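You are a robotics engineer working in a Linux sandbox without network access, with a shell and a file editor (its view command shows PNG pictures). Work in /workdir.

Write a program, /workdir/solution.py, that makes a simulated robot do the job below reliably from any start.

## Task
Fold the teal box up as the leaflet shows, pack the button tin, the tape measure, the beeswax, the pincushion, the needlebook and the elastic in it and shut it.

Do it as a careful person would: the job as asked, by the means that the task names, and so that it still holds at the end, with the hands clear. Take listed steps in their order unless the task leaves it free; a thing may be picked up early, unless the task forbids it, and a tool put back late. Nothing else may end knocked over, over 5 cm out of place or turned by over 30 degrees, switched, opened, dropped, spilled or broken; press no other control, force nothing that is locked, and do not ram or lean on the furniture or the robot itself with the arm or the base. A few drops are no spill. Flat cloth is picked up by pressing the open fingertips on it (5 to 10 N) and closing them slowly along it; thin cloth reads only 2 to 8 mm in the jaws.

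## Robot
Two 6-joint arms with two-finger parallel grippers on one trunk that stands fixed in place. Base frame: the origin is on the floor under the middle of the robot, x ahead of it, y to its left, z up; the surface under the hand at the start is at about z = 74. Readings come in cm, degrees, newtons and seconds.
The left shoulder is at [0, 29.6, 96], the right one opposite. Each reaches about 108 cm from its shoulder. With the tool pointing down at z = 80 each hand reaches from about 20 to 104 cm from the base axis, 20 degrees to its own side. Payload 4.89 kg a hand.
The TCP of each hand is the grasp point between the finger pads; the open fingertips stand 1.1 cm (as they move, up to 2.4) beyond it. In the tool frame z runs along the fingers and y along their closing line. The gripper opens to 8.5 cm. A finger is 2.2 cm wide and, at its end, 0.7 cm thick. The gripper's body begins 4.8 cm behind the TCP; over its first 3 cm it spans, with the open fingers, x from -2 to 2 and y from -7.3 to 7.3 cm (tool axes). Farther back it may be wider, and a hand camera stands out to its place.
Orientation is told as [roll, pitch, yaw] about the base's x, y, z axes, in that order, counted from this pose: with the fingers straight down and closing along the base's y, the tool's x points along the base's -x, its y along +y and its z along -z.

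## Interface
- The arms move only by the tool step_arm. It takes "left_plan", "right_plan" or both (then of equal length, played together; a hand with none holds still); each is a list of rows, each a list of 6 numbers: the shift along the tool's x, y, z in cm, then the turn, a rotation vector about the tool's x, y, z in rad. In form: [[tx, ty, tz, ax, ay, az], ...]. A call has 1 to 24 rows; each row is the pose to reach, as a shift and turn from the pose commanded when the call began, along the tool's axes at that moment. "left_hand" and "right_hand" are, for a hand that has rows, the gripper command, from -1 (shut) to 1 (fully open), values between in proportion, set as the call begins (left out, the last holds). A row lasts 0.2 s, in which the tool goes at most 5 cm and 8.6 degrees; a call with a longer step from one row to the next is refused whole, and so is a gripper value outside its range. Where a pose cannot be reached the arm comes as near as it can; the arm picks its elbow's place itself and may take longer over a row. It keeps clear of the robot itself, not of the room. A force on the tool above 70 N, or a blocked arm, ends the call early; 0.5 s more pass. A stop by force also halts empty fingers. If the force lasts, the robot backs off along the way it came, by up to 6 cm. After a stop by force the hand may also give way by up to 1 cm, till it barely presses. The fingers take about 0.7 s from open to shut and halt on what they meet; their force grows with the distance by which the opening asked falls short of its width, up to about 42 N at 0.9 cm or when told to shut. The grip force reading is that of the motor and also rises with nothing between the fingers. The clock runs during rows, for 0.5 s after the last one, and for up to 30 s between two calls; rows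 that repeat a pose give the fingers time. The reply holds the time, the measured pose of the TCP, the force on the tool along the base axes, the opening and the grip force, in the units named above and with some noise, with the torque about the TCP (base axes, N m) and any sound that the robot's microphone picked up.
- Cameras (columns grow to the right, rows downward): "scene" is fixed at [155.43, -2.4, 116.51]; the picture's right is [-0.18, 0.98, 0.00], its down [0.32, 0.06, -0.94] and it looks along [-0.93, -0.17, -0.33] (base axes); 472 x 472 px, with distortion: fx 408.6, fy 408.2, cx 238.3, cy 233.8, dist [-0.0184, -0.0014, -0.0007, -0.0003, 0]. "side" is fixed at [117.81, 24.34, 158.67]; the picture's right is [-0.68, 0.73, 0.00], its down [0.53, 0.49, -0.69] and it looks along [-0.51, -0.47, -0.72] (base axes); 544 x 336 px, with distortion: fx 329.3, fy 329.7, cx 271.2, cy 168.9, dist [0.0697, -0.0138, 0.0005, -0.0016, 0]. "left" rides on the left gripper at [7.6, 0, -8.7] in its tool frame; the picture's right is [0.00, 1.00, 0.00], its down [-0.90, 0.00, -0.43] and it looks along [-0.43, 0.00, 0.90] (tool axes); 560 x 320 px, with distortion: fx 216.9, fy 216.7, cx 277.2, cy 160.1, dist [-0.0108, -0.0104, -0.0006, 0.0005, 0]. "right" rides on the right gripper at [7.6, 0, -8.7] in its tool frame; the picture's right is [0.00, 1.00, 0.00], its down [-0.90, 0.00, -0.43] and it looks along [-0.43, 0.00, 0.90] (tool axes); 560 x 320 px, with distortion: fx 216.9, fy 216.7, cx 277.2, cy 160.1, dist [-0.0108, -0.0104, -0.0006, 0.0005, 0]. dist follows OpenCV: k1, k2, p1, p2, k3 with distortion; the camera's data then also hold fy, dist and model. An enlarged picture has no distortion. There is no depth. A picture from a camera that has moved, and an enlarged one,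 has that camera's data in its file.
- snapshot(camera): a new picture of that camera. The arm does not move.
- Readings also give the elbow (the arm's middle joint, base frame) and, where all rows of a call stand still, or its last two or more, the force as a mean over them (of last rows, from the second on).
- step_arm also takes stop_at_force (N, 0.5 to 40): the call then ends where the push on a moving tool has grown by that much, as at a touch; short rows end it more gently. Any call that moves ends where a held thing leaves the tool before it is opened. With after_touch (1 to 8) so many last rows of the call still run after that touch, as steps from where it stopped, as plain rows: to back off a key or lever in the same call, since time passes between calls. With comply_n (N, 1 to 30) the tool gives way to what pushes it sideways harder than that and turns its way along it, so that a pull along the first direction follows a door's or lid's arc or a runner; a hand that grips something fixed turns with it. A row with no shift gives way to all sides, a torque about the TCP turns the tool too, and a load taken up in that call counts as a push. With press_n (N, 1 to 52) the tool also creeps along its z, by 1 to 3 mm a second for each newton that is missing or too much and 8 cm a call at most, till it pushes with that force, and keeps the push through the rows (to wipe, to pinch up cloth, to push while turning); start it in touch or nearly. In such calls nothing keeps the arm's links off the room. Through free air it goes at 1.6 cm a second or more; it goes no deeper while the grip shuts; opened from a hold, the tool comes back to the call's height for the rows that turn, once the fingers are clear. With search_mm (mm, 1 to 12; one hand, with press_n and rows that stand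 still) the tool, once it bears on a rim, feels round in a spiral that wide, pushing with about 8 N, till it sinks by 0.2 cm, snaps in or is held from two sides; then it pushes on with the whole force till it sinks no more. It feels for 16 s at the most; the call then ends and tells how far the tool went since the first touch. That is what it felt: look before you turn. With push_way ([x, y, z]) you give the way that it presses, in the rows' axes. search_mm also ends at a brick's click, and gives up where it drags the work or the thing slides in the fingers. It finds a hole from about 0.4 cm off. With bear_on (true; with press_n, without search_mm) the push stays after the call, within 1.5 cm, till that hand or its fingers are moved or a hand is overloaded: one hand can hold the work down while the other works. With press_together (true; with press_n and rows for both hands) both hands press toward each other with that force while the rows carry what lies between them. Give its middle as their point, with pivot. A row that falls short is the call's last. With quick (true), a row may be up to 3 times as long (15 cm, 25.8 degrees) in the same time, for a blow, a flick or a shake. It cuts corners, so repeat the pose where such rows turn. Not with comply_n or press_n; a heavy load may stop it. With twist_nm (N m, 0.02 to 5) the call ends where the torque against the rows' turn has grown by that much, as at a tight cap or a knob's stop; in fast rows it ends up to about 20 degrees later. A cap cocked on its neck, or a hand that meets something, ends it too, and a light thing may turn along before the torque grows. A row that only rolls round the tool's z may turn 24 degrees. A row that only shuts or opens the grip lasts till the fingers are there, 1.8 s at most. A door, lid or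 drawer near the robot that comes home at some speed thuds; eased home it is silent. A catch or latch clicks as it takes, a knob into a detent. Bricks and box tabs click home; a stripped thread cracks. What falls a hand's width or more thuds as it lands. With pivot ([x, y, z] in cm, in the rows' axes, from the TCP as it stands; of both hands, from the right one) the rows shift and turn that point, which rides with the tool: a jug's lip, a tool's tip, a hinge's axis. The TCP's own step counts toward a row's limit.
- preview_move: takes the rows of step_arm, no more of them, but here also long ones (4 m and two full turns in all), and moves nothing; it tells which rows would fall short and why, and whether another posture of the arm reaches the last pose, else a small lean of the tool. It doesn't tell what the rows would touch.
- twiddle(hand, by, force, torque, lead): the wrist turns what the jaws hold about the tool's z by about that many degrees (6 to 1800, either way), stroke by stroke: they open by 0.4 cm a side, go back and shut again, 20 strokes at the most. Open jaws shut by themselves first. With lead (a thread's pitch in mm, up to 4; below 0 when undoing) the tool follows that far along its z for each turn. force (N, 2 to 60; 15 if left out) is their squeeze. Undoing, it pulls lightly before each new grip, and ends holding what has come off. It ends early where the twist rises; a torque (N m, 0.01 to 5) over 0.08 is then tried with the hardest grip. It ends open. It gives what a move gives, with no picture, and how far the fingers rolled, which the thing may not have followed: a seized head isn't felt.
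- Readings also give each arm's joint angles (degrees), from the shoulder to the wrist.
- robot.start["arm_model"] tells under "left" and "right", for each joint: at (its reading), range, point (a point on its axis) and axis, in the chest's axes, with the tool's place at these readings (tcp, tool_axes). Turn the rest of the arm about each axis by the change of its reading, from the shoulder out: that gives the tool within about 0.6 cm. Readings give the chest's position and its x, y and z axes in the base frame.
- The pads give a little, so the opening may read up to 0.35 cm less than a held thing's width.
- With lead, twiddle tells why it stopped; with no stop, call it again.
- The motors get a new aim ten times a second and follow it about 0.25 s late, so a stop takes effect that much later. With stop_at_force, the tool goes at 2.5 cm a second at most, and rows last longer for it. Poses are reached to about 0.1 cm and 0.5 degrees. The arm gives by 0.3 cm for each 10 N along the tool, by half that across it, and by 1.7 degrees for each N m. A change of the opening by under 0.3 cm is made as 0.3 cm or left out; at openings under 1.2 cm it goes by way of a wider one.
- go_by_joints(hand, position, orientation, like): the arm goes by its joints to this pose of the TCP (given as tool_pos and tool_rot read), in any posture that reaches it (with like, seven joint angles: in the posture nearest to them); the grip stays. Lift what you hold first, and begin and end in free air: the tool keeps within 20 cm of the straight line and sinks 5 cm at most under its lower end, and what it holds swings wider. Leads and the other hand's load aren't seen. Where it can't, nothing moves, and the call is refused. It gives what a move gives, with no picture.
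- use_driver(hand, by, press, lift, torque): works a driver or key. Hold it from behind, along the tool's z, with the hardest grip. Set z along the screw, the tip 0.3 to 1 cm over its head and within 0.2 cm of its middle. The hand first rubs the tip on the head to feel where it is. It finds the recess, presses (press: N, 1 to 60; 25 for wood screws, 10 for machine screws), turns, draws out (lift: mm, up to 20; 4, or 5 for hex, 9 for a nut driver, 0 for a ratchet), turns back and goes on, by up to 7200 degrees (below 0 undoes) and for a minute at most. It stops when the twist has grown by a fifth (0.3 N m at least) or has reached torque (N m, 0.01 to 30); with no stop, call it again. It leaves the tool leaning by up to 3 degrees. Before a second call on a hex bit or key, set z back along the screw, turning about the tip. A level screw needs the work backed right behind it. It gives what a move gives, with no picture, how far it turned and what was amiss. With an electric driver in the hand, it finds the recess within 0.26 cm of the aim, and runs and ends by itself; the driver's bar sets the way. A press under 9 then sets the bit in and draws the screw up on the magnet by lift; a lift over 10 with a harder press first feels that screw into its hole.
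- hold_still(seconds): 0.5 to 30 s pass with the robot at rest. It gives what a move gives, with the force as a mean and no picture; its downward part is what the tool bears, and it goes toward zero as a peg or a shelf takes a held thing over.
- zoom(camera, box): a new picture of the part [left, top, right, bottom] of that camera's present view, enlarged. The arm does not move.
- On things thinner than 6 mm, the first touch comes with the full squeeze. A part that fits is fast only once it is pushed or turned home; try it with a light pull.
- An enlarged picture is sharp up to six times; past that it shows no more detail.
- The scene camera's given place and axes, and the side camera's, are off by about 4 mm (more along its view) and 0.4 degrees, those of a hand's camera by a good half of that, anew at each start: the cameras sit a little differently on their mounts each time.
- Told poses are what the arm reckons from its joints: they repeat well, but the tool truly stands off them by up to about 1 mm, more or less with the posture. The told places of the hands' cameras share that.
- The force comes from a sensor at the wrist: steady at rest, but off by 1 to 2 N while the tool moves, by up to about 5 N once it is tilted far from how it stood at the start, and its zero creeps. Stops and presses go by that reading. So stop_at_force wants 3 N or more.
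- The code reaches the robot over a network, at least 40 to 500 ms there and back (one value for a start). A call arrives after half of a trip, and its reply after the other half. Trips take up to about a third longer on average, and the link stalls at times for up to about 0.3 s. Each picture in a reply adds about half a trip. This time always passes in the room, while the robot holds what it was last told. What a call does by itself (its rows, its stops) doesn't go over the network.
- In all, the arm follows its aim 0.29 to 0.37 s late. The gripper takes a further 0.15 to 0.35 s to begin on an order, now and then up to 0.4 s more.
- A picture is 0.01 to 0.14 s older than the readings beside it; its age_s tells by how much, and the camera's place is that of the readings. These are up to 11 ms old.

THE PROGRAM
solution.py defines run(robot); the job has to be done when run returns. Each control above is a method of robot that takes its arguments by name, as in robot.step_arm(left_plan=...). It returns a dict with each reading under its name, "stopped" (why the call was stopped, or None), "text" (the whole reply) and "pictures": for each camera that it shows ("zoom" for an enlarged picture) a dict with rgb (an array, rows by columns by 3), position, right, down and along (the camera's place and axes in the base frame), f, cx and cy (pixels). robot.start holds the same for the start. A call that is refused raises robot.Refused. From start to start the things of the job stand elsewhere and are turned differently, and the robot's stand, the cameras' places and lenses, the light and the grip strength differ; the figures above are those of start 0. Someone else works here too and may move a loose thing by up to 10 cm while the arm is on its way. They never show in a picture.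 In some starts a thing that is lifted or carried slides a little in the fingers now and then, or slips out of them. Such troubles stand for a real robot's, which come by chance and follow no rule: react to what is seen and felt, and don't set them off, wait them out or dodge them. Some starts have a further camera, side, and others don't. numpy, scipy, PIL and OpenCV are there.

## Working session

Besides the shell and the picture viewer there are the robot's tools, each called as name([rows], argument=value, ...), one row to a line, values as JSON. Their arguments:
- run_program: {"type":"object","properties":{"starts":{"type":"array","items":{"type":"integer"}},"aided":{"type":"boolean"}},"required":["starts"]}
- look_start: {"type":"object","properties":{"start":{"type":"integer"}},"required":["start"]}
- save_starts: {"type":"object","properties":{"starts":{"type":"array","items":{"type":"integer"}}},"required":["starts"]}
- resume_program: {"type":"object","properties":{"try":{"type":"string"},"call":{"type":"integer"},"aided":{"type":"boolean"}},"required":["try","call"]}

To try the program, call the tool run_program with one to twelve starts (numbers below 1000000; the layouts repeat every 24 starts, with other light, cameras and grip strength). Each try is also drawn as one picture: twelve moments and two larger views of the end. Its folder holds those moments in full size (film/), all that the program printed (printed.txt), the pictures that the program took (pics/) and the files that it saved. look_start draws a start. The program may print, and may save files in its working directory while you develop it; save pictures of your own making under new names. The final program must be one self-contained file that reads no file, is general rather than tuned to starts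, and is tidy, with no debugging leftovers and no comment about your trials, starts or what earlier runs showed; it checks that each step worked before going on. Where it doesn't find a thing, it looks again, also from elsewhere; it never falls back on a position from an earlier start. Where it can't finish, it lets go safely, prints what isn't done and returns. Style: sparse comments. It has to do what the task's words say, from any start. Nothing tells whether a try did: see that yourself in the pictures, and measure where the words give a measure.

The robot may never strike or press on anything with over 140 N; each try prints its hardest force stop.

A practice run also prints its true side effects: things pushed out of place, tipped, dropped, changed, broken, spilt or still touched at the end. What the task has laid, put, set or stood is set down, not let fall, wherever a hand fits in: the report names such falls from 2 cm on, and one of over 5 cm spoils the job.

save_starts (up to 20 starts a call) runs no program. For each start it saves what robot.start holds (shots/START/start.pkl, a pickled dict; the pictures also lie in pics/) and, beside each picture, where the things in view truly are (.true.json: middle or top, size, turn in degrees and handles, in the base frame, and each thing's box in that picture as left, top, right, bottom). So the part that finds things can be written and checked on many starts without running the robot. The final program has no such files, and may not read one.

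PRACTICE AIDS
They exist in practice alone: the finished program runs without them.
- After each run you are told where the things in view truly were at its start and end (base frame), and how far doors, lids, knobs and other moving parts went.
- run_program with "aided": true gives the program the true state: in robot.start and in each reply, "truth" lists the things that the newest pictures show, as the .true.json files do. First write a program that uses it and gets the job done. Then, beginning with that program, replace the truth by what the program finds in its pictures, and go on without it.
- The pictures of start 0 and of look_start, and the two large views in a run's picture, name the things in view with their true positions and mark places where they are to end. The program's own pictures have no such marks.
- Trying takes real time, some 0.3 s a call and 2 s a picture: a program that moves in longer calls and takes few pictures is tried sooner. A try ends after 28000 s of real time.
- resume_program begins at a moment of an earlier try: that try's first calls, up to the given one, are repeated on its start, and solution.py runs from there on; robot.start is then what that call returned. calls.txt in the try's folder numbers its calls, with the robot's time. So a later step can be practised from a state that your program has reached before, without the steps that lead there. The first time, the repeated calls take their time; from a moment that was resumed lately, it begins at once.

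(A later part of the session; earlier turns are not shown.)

```bash
cd /workdir && ls && ls dev && cat mk.sh
```

```text
__pycache__
dev
mk.sh
pics
runs
shots
solution.py
start0
vw.sh
a.png
aid.py
b.png
col.py
core.py
dbg.py
e1.py
e2.py
e3.py
e4.py
eyes.py
f1.txt
f2.txt
f3.txt
f4.txt
fake.py
geo.py
job.py
k1.py
k2.py
k3.py
k4.py
k5.py
k6.py
k7.py
kin.py
l1.png
l2.png
lay.py
lay1.txt
lay2.txt
lib.py
m0.png
m1.png
mont.py
old
ops.py
room.py
t1.py
tl.py
vl.py
x1.py
x2.py
x3.py
x4.py
x5.py
#!/bin/bash
cd /workdir; cat dev/core.py dev/job.py dev/aid.py dev/$1.py > solution.py; python3 -m py_compile solution.py
```

```bash
cd /workdir && cat dev/core.py
```

```text
"""Folds the teal mailer box, packs the six sewing things in it and shuts the lid.

Lengths are in cm and angles in degrees. The box's frame has its origin on the mat under the middle of the
floor, x toward the front wall and y to the left. The table's frame has its origin at the mat's near left corner.
"""
import re
from collections import namedtuple

import cv2
import numpy as np
from scipy.spatial.transform import Rotation

HANDS = ('left', 'right')
OTHER = {'left': 'right', 'right': 'left'}
OUTWARD = {'left': 1, 'right': -1}
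EX, EY, EZ = np.eye(3)
DOWN = np.diag([-1.0, 1.0, -1.0])
CARD = 0.3
TIP = 2.35
FINGER = 0.6
GIVE = 0.05
OPEN = 8.4


class Trouble(Exception):
    pass


def sind(a):
    return np.sin(np.radians(a))


def cosd(a):
    return np.cos(np.radians(a))


def wrap(a, period=360):
    return (a + period / 2) % period - period / 2


def heading(v):
    return float(np.degrees(np.arctan2(v[1], v[0])))


def turn(axis, degrees):
    return Rotation.from_rotvec(np.radians(degrees) * np.asarray(axis, float)).as_matrix()


def rotvec(R):
    return Rotation.from_matrix(R).as_rotvec()


def attitude(yaw=0.0, lean=0.0, toward=EY):
    """Fingers down, turned by yaw, with the wrist leaning toward a level direction."""
    return turn(np.cross(EZ, toward), lean) @ turn(EZ, yaw) @ DOWN


def yaw_and_tilt(R):
    q = Rotation.from_matrix(R @ DOWN).as_quat()
    yaw = 2 * np.degrees(np.arctan2(q[2], q[3]))
    return yaw, np.degrees(rotvec(turn(EZ, -yaw) @ R @ DOWN))


def tip_reach(width):
    """How far the fingertips stand beyond the TCP at an opening."""
    return float(np.interp(width, [0, 2, 4, 6, 7.5, 8.5], [2.35, 2.36, 2.19, 1.85, 1.45, 1.08]))


class Frame:
    def __init__(self, origin, yaw):
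        self.origin, self.yaw = np.array(origin, float), float(yaw)
        self.axes = turn(EZ, yaw)

    def world(self, p):
        return self.origin + np.asarray(p, float) @ self.axes.T

    def local(self, p):
        return (np.asarray(p, float) - self.origin) @ self.axes

    def pose(self, point, R, offset=(0, 0, TIP)):
        """The TCP pose that puts the tool's point `offset` at `point` with attitude R."""
        R = self.axes @ R
        return self.world(point) - R @ np.asarray(offset, float), R


class Chain:
    """One arm's kinematics, in the base frame."""
    JOINTS = [0, 1, 3, 4, 5, 6]

    def __init__(self, start, hand):
        model = start['arm_model'][hand]
        chest, axes = np.array(start['chest position']), np.array(start['chest axes'])
        self.at, self.range, points, directions = (np.array(model[k], float)[self.JOINTS]
                                                   for k in ('at', 'range', 'point', 'axis'))
        self.points, self.directions = chest + points @ axes, directions @ axes
        self.sense = np.sign(self.directions[0, 2])
        self.tool = chest + np.array(model['tcp']) @ axes, (np.array(model['tool_axes']) @ axes).T

    def forward(self, q):
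        R, t, points, directions = np.eye(3), np.zeros(3), [], []
        for point, direction, by in zip(self.points, self.directions, q - self.at):
            points.append(R @ point + t)
            directions.append(R @ direction)
            Q = turn(directions[-1], by)
            R, t = Q @ R, Q @ (t - points[-1]) + points[-1]
        return R @ self.tool[0] + t, R @ self.tool[1], np.array(points), np.array(directions)

    def solve(self, pose):
        """The joint angles for a pose, or None if it is out of reach."""
        q = self.at.copy()
        q[0] += self.sense * wrap(heading(pose[0] - self.points[0]) - heading(self.tool[0] - self.points[0]))
        q[5] = wrap(q[0] - self.sense * yaw_and_tilt(pose[1])[0])
        for _ in range(60):
            p, R, points, directions = self.forward(q)
            miss = np.r_[pose[0] - p, 30 * rotvec(pose[1] @ R.T)]
            if np.linalg.norm(miss) < 0.05:
                q[5] = wrap(q[5])
                return q
            J = np.c_[np.cross(directions, p - points), 30 * directions].T
            miss *= min(1, 10 / np.linalg.norm(miss))
            q += np.degrees(np.linalg.solve(J.T @ J + 0.5 * np.eye(6), J.T @ miss))
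            q[:5] = np.clip(q[:5], *self.range[:5].T)
        return None

    def reach(self, pose):
        """The joint angles for a pose that leaves the joints some play, or None."""
        q = self.solve(pose)
        return q if q is not None and q[2] > 13 and abs(q[5]) < self.range[5, 1] - 1.5 else None


class Arms:
    def __init__(self, robot):
        self.robot, self.reply = robot, robot.start
        self.chains = {h: Chain(robot.start, h) for h in HANDS}
        self.aim = {h: self.pose(h) for h in HANDS}
        self.heard = ''

    def pose(self, hand):
        R = Rotation.from_euler('xyz', self.reply[hand + '_tool_rot'], degrees=True).as_matrix()
        return np.array(self.reply[hand + '_tool_pos'], float), R @ DOWN

    def tip(self, hand, offset=(0, 0, TIP)):
        p, R = self.pose(hand)
        return p + R @ np.asarray(offset, float)

    def force(self, hand):
        return np.array(self.reply[hand + '_ft_force'], float)

    def width(self, hand):
        return self.reply[hand + '_grip_width']

    def rows(self, hand, way, step, swing):
        rows, (p, R) = [], self.aim[hand]
        for q, Q in way:
            w = np.degrees(rotvec(R.T @ Q))
            n = max(1, int(np.ceil(max(np.linalg.norm(q - p) / step, np.linalg.norm(w) / swing) - 1e-6)))
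            rows += [(p + (q - p) * i / n, R @ turn(w, i / n)) for i in range(1, n + 1)]
            p, R = q, Q
        return rows

    def play(self, rows, options):
        plans = {}
        for hand, poses in rows.items():
            p, R = self.aim[hand]
            plans[hand + '_plan'] = [np.r_[R.T @ (q - p), rotvec(R.T @ Q)].tolist() for q, Q in poses]
        self.reply = self.robot.step_arm(**plans, **options)
        self.heard += ' '.join(re.findall(r'heard:.*', self.reply['text']))
        stopped = self.reply['stopped']
        for hand, poses in rows.items():
            if f'{hand} hand out of reach' in self.reply['text'] and np.linalg.norm(self.pose(hand)[0] - poses[-1][0]) > 1.2:
                stopped = stopped or f'the {hand} hand fell short'
        for hand, poses in rows.items():
            p, R = self.pose(hand) if stopped else poses[-1]
            self.aim[hand] = p, poses[-1][1] if stopped and 'as was asked' in stopped else R
        return stopped

    def move(self, ways, step=4.0, swing=7.5, rest=0, grip=None, carrying=False, **options):
        """Plays the ways (lists of TCP poses) of one or both hands; says whether a wanted touch ended them."""
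        for hand, width in (grip or {}).items():
            options[hand + '_hand'] = float(np.clip(width / 4.25 - 1, -1, 1))
        ways = {h: list(way) + [way[-1]] * rest for h, way in ways.items()}
        for _ in range(40):
            rows = {h: self.rows(h, way, step, swing) for h, way in ways.items()}
            count = max(map(len, rows.values()))
            rows = {h: r + [r[-1]] * (count - len(r)) for h, r in rows.items()}
            done = min(count, 24)
            stopped = self.play({h: r[:done] for h, r in rows.items()}, options)
            if stopped and 'left the tool' in stopped and not carrying:
                # Card that slides between the fingers counts as a lost hold; the way goes on.
                row = re.search(r'stopped in row (\d+)', self.reply['text'])
                done = min(int(row.group(1)), count) - 1 if row else 0
            elif stopped and 'as was asked' in stopped:
                return True
            elif stopped:
                raise Trouble(stopped)
            if done == count:
                return False
            ways = {h: r[done:] for h, r in rows.items()}
        raise Trouble('the arm keeps stopping')

    def go(self, hand, *way, grip=None, **options):
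        return self.move({hand: way or [self.aim[hand]]}, grip=None if grip is None else {hand: grip}, **options)

    def across(self, hand, start, end):
        """A straight way that turns the tool in the direction that the wrist's range allows."""
        chain = self.chains[hand]
        a, b = chain.solve(start), chain.solve(end)
        if b is None:
            raise Trouble('a place is out of reach')
        if a is None:
            a = np.array(self.reply[hand + '_joint angles'])[Chain.JOINTS]
        first, last = (np.hstack([p, *yaw_and_tilt(R)]) for p, R in (start, end))
        roughly = first[3] + chain.sense * (b[0] - b[5] - a[0] + a[5])
        last[3] = roughly + wrap(last[3] - roughly)
        stations = [first, last]
        if abs(last[3] - first[3]) > 140:
            pan = chain.sense * (b[0] - a[0])
            strain = [np.linalg.norm(s[:3] - chain.points[0]) + np.linalg.norm(s[4:]) for s in stations]
            spun = (first, last[3] - pan) if strain[0] < strain[1] else (last, first[3] + pan)
            stations.insert(1, np.r_[spun[0][:3], spun[1], spun[0][4:]])
        way = []
        for u, v in zip(stations, stations[1:]):
            n = int(max(np.linalg.norm((v - u)[:3]) / 3.9, np.linalg.norm((v - u)[3:]) / 7.3)) + 1
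            way += [(s[:3], turn(EZ, s[3]) @ turn(s[4:], 1) @ DOWN) for s in np.linspace(u, v, n + 1)[1:]]
        return way

    def settle(self, hand):
        """In free air: takes the measured pose for the commanded one, if they have drifted apart."""
        (p, R), (q, Q) = self.pose(hand), self.aim[hand]
        apart = np.linalg.norm(p - q) > 0.15 or np.trace(R.T @ Q) < 2.9998
        if apart:
            self.aim[hand] = p, R
        return apart

    def shifted(self, hand, by):
        p, R = self.aim[hand]
        return p + by, R

    def feel(self, hand, by, force=4.0, step=0.3, **options):
        """Moves until a touch; says whether there was one."""
        return self.go(hand, self.shifted(hand, by), step=step, stop_at_force=force, **options)

    def wait(self, seconds):
        self.reply = self.robot.hold_still(seconds=seconds)
```

```bash
cd /workdir && cat dev/eyes.py; cat dev/aid.py
```

```text
# The box's shape

Panel = namedtuple('Panel', 'parent hinge out outline')


def mirrored(half):
    return half + [(x, -y) for x, y in reversed(half)]


def cut_blank():
    """The panels as they lie flat, each after the one that it hangs on."""
    panels = {
        'floor': Panel(None, (0, 0), EX, mirrored([(8.65, 9.65), (-8.65, 9.65)])),
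        'front wall': Panel('floor', (8.65, 0), EX, mirrored([(14.0, 9.65), (8.65, 9.65)])),
        'wall top': Panel('front wall', (14.0, 0), EX, mirrored([(14.65, 9.65), (14.0, 9.65)])),
        'inner wall': Panel('wall top', (14.65, 0), EX, mirrored([(19.75, 9.1), (14.65, 9.35)])),
        'back wall': Panel('floor', (-8.65, 0), -EX, mirrored([(-8.65, 9.65), (-13.95, 9.65)])),
        'lid': Panel('back wall', (-13.95, 0), -EX, mirrored([(-13.95, 9.2), (-30.25, 9.2)])),
        'flap': Panel('lid', (-30.25, 0), -EX, mirrored([(-30.25, 8.7), (-34.6, 7.5)])),
    }
    ear = np.array([(8.33, 9.9), (14.3, 9.9), (14.3, 13.8), (12.3, 14.8), (8.33, 14.8)])
    wing = np.array([(-14.5, 9.2), (-14.75, 10.2), (-15.45, 11.3), (-16.55, 12.3), (-17.95, 13.1), (-19.35, 13.5),
                     (-27.6, 13.5), (-29.3, 9.2)])
    for hand, s in OUTWARD.items():
        side = f'{hand} side'
        panels[side] = Panel('floor', (0, 9.65 * s), s * EY, [(8.33, 9.65 * s), (8.33, 15 * s), (-8.33, 15 * s), (-8.33, 9.65 * s)])
        panels[f'{hand} front ear'] = Panel(side, (8.33, 0), EX, ear * [1, s])
        panels[f'{hand} back ear'] = Panel(side, (-8.33, 0), -EX, ear * [-1, s])
        panels[f'{hand} wing'] = Panel('lid', (0, 9.2 * s), s * EY, wing * [1, s])
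    return panels


class Blank:
    """The card as flat panels whose rims are cut into short strips."""

    def __init__(self):
        self.panels = cut_blank()
        self.folds = list(self.panels)[1:]
        self.outlines = [cv2.convexHull(np.float32(p.outline))[:, 0] for p in self.panels.values()]
        self.bounds, strips = [], []
        for i, outline in enumerate(self.outlines):
            along = np.roll(outline, -1, 0) - outline
            outward = along[:, ::-1] * [1, -1] / np.linalg.norm(along, axis=1)[:, None]
            self.bounds.append((outward, (outward * outline).sum(1)))
            for corner, step, normal in zip(outline, along, outward):
                ends = corner + np.linspace(0, 1, int(np.linalg.norm(step) / 1.2) + 2)[:, None] * step
                strips += [(i, *a, *b, *normal) for a, b in zip(ends, ends[1:])]
        strips = np.array(strips)
        self.owner, self.normals = strips[:, 0].astype(int), np.c_[strips[:, 5:], 0 * strips[:, 0]]
        self.strips = np.array([np.c_[strips[:, k:k + 2], np.full(len(strips), z)]
                                for k, z in ((1, 0), (3, 0), (3, CARD), (1, CARD))]).transpose(1, 0, 2)
        beyond = (self.strips.mean(1) + 0.1 * self.normals)[:, :2]
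        self.cut = ~np.any([(beyond @ n.T < d).all(1) for n, d in self.bounds], axis=0)

    def place(self, state):
        """Each panel's turn and shift, for a state that begins with x, y, z, yaw and the folds' angles."""
        placed = {'floor': (turn(EZ, state[3]), state[:3])}
        turns = Rotation.from_rotvec([np.radians(a) * np.array([self.panels[n].out[1], -self.panels[n].out[0], 0])
                                      for n, a in zip(self.folds, state[4:])]).as_matrix()
        for name, Q in zip(self.folds, turns):
            (R, t), hinge = placed[self.panels[name].parent], np.r_[self.panels[name].hinge, CARD / 2]
            placed[name] = R @ Q, t + R @ (hinge - Q @ hinge)
        return [np.array(part) for part in zip(*placed.values())]

    def rims(self, R, t):
        return self.strips @ R[self.owner].transpose(0, 2, 1) + t[self.owner, None]

    def visible(self, R, t, points, owners, eye):
        seen = np.ones(len(points), bool)
        for i, (normals, limits) in enumerate(self.bounds):
            p, e = (points - t[i]) @ R[i] - CARD / 2 * EZ, (eye - t[i]) @ R[i] - CARD / 2 * EZ
            across = np.flatnonzero((p[:, 2] * e[2] < 0) & (owners != i))
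            hits = p[across] + (e - p[across]) * (p[across, 2] / (p[across, 2] - e[2]))[:, None]
            seen[across[(hits[:, :2] @ normals.T < limits).all(1)]] = False
        return seen

    def draw(self, state, picture, scale=1):
        """Where the picture would be teal: the panels' faces, less their cut edges."""
        R, t = self.place(state)
        rims = self.rims(R, t)
        pixels = np.int32(np.round(((picture.project(rims) + 0.5) * scale - 0.5) * 16))
        image = np.zeros(np.multiply(picture.teal.shape, scale), np.uint8)
        for i in range(len(R)):
            cv2.fillConvexPoly(image, cv2.convexHull(pixels[self.owner == i].reshape(-1, 2)), 1, shift=4)
        middles, normals = rims.mean(1), (R[self.owner] @ self.normals[:, :, None])[:, :, 0]
        shown = np.flatnonzero(self.cut & (((picture.position - middles) * normals).sum(1) > 0))
        for i in shown[self.visible(R, t, middles[shown], self.owner[shown], picture.position)]:
            cv2.fillConvexPoly(image, pixels[i], 0, shift=4)
        return image


# Pictures

MAT_TINT = np.array([0.40, -0.20])
TEAL_TINT = np.array([0.63, -0.02])
GRID = 0.5


def ramp(value, low, high):
    return np.clip((value - low) / (high - low), 0, 1)


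def sample(image, pixels):
    pixels = np.float32(pixels)
    return cv2.remap(image, pixels[..., 0], pixels[..., 1], cv2.INTER_LINEAR)


class Picture:
    """A picture freed of distortion and colour cast, with maps of the teal card, the green mat and the robot."""

    def __init__(self, shot, camera):
        self.camera = camera
        self.lens = np.array([[shot['f'], 0, shot['cx']], [0, shot.get('fy', shot['f']), shot['cy']], [0, 0, 1]])
        self.told = np.array(shot['position'], float), np.array([shot[k] for k in ('right', 'down', 'along')], float)
        self.position, self.axes = self.told
        dist = np.zeros(5) if shot.get('dist') is None else np.array(shot['dist'], float)
        grid = cv2.initUndistortRectifyMap(self.lens, dist, None, self.lens, shot['rgb'].shape[1::-1], cv2.CV_32FC1)
        rgb = cv2.remap(cv2.GaussianBlur(np.float32(shot['rgb']), (0, 0), 0.6), *grid, cv2.INTER_LINEAR,
                        borderMode=cv2.BORDER_REPLICATE) + 5
        tint = np.diff(np.log(rgb), axis=2)
        some, cast = tint[::4, ::4].reshape(-1, 2), np.zeros(2)
        for _ in range(5):
            off = np.stack([some - MAT_TINT, some - TEAL_TINT]) - cast
            close = np.linalg.norm(off, axis=2) < 0.14
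            cast += np.median(off[close], axis=0) if close.sum() > 100 else 0
        self.tint = np.float32(tint - cast)
        green, blue = self.tint.transpose(2, 0, 1)
        self.teal = ramp(green + blue, 0.28, 0.52) * ramp(green, 0.2, 0.4) * ramp(blue, 0.35, 0.2)
        self.mat = ramp(green, 0.12, 0.28) * ramp(blue, 0.02, -0.08) * (1 - self.teal)
        coloured = self.teal + self.mat > 0.5
        self.light = rgb[..., 1] / np.percentile(rgb[coloured, 1] if coloured.any() else rgb, 70)
        self.contrast = np.float32(rgb[..., 2] - 1.5 * np.exp(cast.sum()) * rgb[..., 0])
        robot = ~coloured & ((self.light < 0.55) & (green > -0.25) | (green > -0.13) & (blue > -0.11))
        robot = cv2.dilate(cv2.morphologyEx(np.uint8(robot), cv2.MORPH_OPEN, np.ones((6, 6))), np.ones((7, 7)))
        self.clear = np.float32(1 - robot)
        self.gain = (2 * self.teal - 1) * self.clear

    def mount(self, error):
        """Corrects the camera's place (cm) and turn (degrees), in its own axes."""
        self.position = self.told[0] + error[:3] @ self.told[1]
        self.axes = turn(error[3:], 1) @ self.told[1]

    def project(self, points):
        p = (points - self.position) @ self.axes.T @ self.lens.T
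        return np.clip(p[..., :2] / np.maximum(p[..., 2:], 0.5), -3000, 3000)


def from_above(pictures, maps, centre, reach, grid=GRID):
    """The pictures' maps laid on the level square round `centre`, rows along x; nought where none of them looks."""
    steps = np.arange(-reach, reach + grid / 2, grid)
    points = centre + np.stack([*np.meshgrid(steps, steps, indexing='ij'), np.zeros((len(steps),) * 2)], -1)
    total, weight = 0, 1e-6
    for picture, image in zip(pictures, maps):
        pixels = picture.project(points)
        sharp = (picture.lens[0, 0] / np.linalg.norm(points - picture.position, axis=2)) ** 2
        total, weight = total + sharp * sample(image * picture.clear, pixels), weight + sharp * sample(picture.clear, pixels)
    return np.float32(total / weight)


def match(view, centre, shapes, yaws, grid=GRID, rim=0):
    """Finds the frame in which the shapes cover most of a view from above; gives it and the share that fits."""
    n = int(np.linalg.norm(np.vstack(shapes), axis=1).max() / grid) + rim + 2
    view, best = np.pad(view, n), (-np.inf,)
    for yaw in yaws:
        template = np.zeros((2 * n + 1,) * 2, np.uint8)
        for shape in shapes:
            corners = (np.asarray(shape) @ turn(EZ, yaw)[:2, :2].T / grid + n)[:, ::-1]
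            cv2.fillConvexPoly(template, np.int32(corners * 16), 255, cv2.LINE_AA, 4)
        template = np.float32(template) / 255
        area = template.sum()
        if rim:
            template += template - cv2.dilate(template, cv2.getStructuringElement(cv2.MORPH_ELLIPSE, (2 * rim + 1,) * 2))
        _, score, _, (j, i) = cv2.minMaxLoc(cv2.matchTemplate(view, template, cv2.TM_CCORR))
        best = max(best, (score / area, yaw, i, j))
    score, yaw, *cell = best
    return Frame(centre + np.r_[np.add(cell, n) - (len(view) - 1) / 2, 0] * grid, yaw), score


class Eyes:
    """Keeps track of the box and the things. The state holds the box's pose, its folds and the hand cameras' errors."""

    def __init__(self, robot):
        self.robot, self.blank = robot, Blank()
        self.state = np.zeros(4 + len(self.blank.folds) + 12)
        self.before = self.state.copy()
        self.things = {}

    @property
    def box(self):
        return Frame(self.state[:3], self.state[3])

    @box.setter
    def box(self, frame):
        self.state[:4] = *frame.origin, frame.yaw

    @property
    def angles(self):
        return dict(zip(self.blank.folds, self.state[4:]))

    def expect(self, fold, angle):
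        self.state[4 + self.blank.folds.index(fold)] = angle

    def mounted(self, picture, state):
        if picture.camera in HANDS:
            picture.mount(state[-12:].reshape(2, 6)[HANDS.index(picture.camera)])
        return picture

    def shot(self, camera):
        return self.mounted(Picture(self.robot.snapshot(camera=camera)['pictures'][camera], camera), self.state)

    def score(self, state, picture):
        return float(np.vdot(self.blank.draw(state, picture), picture.gain))

    def edges(self, state, picture, reach):
        """Pairs points on the rims with the nearest borders of teal; gives the points, the borders and their normals."""
        blank = self.blank
        R, t = blank.place(state)
        ends = blank.rims(R, t).reshape(-1, 2, 2, 3).reshape(-1, 2, 3)
        a, b = picture.project(ends).transpose(1, 0, 2)
        pixels, length = (a + b) / 2, np.linalg.norm(b - a, axis=1)
        normals = (b - a)[:, ::-1] * [1, -1] / (length[:, None] + 1e-9)
        drawn = np.float32(blank.draw(state, picture, 3))
        inside, outside = sample(drawn, (pixels + np.array([-0.7, 0.7])[:, None, None] * normals) * 3 + 1)
        normals *= np.sign(inside - outside)[:, None]
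        steps = np.arange(-reach - 3, reach + 3.1, 0.5)
        lines = pixels[:, None] + steps[:, None] * normals[:, None]
        teal, fall = sample(picture.teal, lines), np.maximum(0, -np.gradient(sample(picture.contrast, lines), axis=1))
        crossing = (teal[:, :-1] > 0.5) & (teal[:, 1:] <= 0.5) & (np.abs(steps[:-1]) <= reach)
        nearest = np.argmax(crossing / (1 + np.abs(steps[:-1] + 0.5)), axis=1)
        fall = fall ** 2 * (np.abs(steps - steps[nearest, None] - 0.75) < 2.3) + 1e-9
        borders = pixels + (fall @ steps / fall.sum(1))[:, None] * normals
        clear = sample(picture.clear, np.stack([borders - 2 * normals, borders + 2 * normals])).min(0) > 0.99
        good = (np.abs(inside - outside) > 0.6) & crossing.any(1) & clear & (length > 2)
        good &= blank.visible(R, t, ends.mean(1), blank.owner.repeat(2), picture.position)
        return np.flatnonzero(good), borders[good], normals[good]

    def refine(self, state, pictures, prior, spread, reaches=(8, 4, 2, 2)):
        """Fits the state to the borders of teal. `spread` tells how far each entry may be expected off its prior."""
        free = np.flatnonzero(spread)

        def misses(state, pairs):
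            middles = self.blank.rims(*self.blank.place(state)).reshape(-1, 2, 3).mean(1)
            return np.hstack([((self.mounted(p, state).project(middles[i]) - borders) * normals).sum(1)
                              for p, (i, borders, normals) in zip(pictures, pairs)])

        for reach in reaches:
            pairs = [self.edges(state, self.mounted(p, state), reach) for p in pictures]
            miss = misses(state, pairs)
            slopes = np.array([misses(state + 0.01 * step, pairs) - miss for step in np.eye(len(state))[free]]).T / 0.01
            change, stiffness = np.zeros(len(free)), spread[free] ** -2.0
            for _ in range(6):
                weighted = slopes.T / (1 + ((miss + slopes @ change) / (0.3 * reach)) ** 2)
                change = np.linalg.solve(weighted @ slopes + np.diag(stiffness), stiffness * (prior - state)[free] - weighted @ miss)
            state = state.copy()
            state[free] += change
        self.last = pairs, miss
        return state

    def spread(self, place=0.0, height=0.0, folds=0.0, cameras=0.0):
        return np.r_[place, place, height, 3 * place, [folds] * len(self.blank.folds), [cameras] * 12]

import pickle,traceback,builtins
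def print(*a):
    with open('log.txt','a') as f: builtins.print(*a,file=f)
def guard(f):
    try: f(); builtins.print('END')
    except Trouble as t: print('TROUBLE',t); builtins.print('TROUBLE',t)
    except Exception as e: print(traceback.format_exc()); builtins.print('CRASH',repr(e))
np.set_printoptions(precision=2,suppress=True,linewidth=200)
class Spy:
    def __init__(s,robot,n0=0): s._r=robot; s.clock=0; s.start=robot.start; s.n=n0; s.Refused=robot.Refused; s.cams=dict(robot.start.get('pictures',{})); s.th={}
    def __getattr__(s,name):
        f=getattr(s._r,name)
        def call(**k):
            r=f(**k); s.n+=1; s.clock=r.get('clock') or s.clock
            for t in r.get('truth') or []: s.th[t['name']]=t
            if name=='snapshot': s.cams[k['camera']]=r['pictures'][k['camera']]
            ex=[l for l in r['text'].split('\n') if l and not l.startswith(('clock','left_','right_','chest','left joints','right joints','hardest press','stops so far')) and 'as was asked' not in l]
            if ex and name not in ('zoom','snapshot'): print(' !',s.n,str(ex)[2:150].replace('; the commanded pose is now the measured one',''))
            return r
        return call
TR={'left side':'right side','right side':'left side','left front ear':'right front ear','right front ear':'left front ear','left back ear':'right back ear','right back ear':'left back ear','front wall':'front wall','wall top':'wall top','inner wall':'inner wall','back wall':'back wall','lid':'lid','flap':'lid flap','left wing':'right lid wing','right wing':'left lid wing'}
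SH=dict(zip(TR,'P N PF NF PB NB FW WT IW BW LID FL PW NW'.split()))
PIV={'left side':(0,-9.65),'right side':(0,9.65),'front wall':(8.65,0),'back wall':(-8.65,0)}
def true_state(truth):
    T={t['name']:t for t in truth}; ang={k:T['teal box '+v]['now'] for k,v in TR.items() if 'teal box '+v in T}
    if 'teal box' not in T: return None,ang
    b=T['teal box']; yaw=b['yaw']-90; A=[[0,0]];Q=[b['centre'][:2]]
    for n,p in PIV.items():
        if 'teal box '+n in T: A.append(p);Q.append(T['teal box '+n]['pivot'][:2])
    A=np.array(A,float);Q=np.array(Q); a=A-A.mean(0); q=Q-Q.mean(0)
    if len(A)>2: yaw=np.degrees(np.arctan2((a[:,0]*q[:,1]-a[:,1]*q[:,0]).sum(),(a*q).sum()))
    o=Q.mean(0)-turn(EZ,yaw)[:2,:2]@A.mean(0)
    return Frame([o[0],o[1],74.07],yaw),ang
class Eyes:
    def __init__(s,robot): s.robot=robot; s.box=None; s.angles={k:0. for k in TR}; s.things={}; s.shown={}
    def expect(s,name,a): s.angles[name]=a
    def shot(s,cam,tag,box=None):
        r=s.robot.zoom(camera=cam,box=box) if box else s.robot.snapshot(camera=cam); p=dict(r['pictures']['zoom' if box else cam]); n=s.robot.n
        cv2.imwrite('L%03d.png'%n,p.pop('rgb')[:,:,::-1])
        pickle.dump(dict(cam=cam,tag=tag,pic=p,truth=r.get('truth'),prior=dict(s.angles),reply={k:v for k,v in r.items() if k.startswith(HANDS)}),open('L%03d.pkl'%n,'wb'))
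        return r
    def follow(s,hand):
        r=s.shot(hand,'look'); b,a=true_state(r['truth']); s.box=b or s.box; s.angles.update(a)
    def survey(s,job):
        r=s.shot('scene','survey'); s.box,a=true_state(r['truth']); T=s.robot.th
        yaw=wrap(T['elastic']['yaw']-177); f=Frame(np.r_[T['elastic']['centre'][:2],74.07],yaw)
        job.table=t=Frame(f.world([20-93,2+13,0]),yaw); x=t.local(s.box.origin)[0]
        for h,p,y in (('left',[x-8,2,30],-90),('right',[x+4,-22,30],90)):
            job.travel(h,t.pose(p,attitude(0),(0,0,0)),34,grip=OPEN); s.shot(h,'survey')
        for h,p,y in (('left',[x-8,-3,26],-90),('right',[x-4,-26,28],90)):
            job.travel(h,t.pose(p,attitude(y),(0,0,0)),26); s.shot(h,'survey')
        return t
    def note(s,r):
        for t in r['truth']:
            if t['name'] in THINGS: s.things[t['name']]=Seen(np.r_[t['centre'][:2],74.7],t['yaw'] if THINGS[t['name']].length else 0)
    def list_things(s,hand): s.note(s.shot(hand,'things'))
    def find(s,hand,name):
        s.things.pop(name,None); s.note(s.shot(hand,name)); return s.things.get(name)
LEVEL=[1]
def dbg(job,hand,tag,level=0):
    if level>LEVEL[0]: return
    a=job.arms; b=job.box; e=job.eyes; sp=a.robot
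    if tag=='look':
        ch=' '.join('%s=%.0f'%(SH[k],v) for k,v in e.angles.items() if abs(v-e.shown.get(k,0))>2.5); e.shown.update({k:v for k,v in e.angles.items() if abs(v-e.shown.get(k,0))>2.5})
        print(sp.n,'t%.0f'%sp.clock,'box',job.table.local(b.origin)[:2],'%.1f'%wrap(b.yaw-job.table.yaw),ch)
    else: print(sp.n,hand[0],tag,b.local(a.tip(hand)).round(1),'F',(a.force(hand)@b.axes).round(0),'w',a.width(hand),'H%.0f'%a.force(OTHER[hand])[2])
def view(job,cam,P,rad,name):
    sp=job.arms.robot
    if cam not in sp.cams: sp.snapshot(camera=cam)
    c=sp.cams[cam]; d=np.asarray(P,float)-c['position']; z=d@c['along']; u,v=c['f']*(d@c['right'])/z+c['cx'],c['f']*(d@c['down'])/z+c['cy']; h,w=c['rgb'].shape[:2]
    a=c['f']*rad/z; b=a*w/h
    r=sp.zoom(camera=cam,box=[int(x) for x in [max(0,u-b),max(0,v-a),min(w,u+b),min(h,v+a)]])
    im=r['pictures']['zoom']['rgb'][:,:,::-1].copy(); cv2.putText(im,'%d %s'%(sp.n,name),(4,16),0,.55,(0,0,255),2)
    cv2.imwrite('v%03d.png'%sp.n,im)
    return r
def resume(robot,n,holding=None,headroom=13.0,cam='left',**angles):
    job=Job(Spy(robot,n)); e=job.eyes; sp=job.arms.robot
    for c in ('scene',cam): r=sp.snapshot(camera=c); b,a=true_state(r['truth']); e.box=b or e.box; e.angles.update(a); e.note(r)
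    e.angles.update({k.replace('_',' '):v for k,v in angles.items()}); job.holding=holding; job.headroom=headroom; job.front_hand='right'
    return job
def show(job,hand,tag,P=(0,0,3),rad=13,cam='side',only=None):
    r=view(job,cam,job.box.world(P),rad,tag); b,a=true_state(r['truth'])
    dbg(job,hand,tag+' '+' '.join('%s=%.0f'%(SH[k],v) for k,v in a.items() if (SH[k] in only if only else abs(v)>.6))+(' box%s'%job.box.local(b.origin)[:2].round(1) if b else ''))
```

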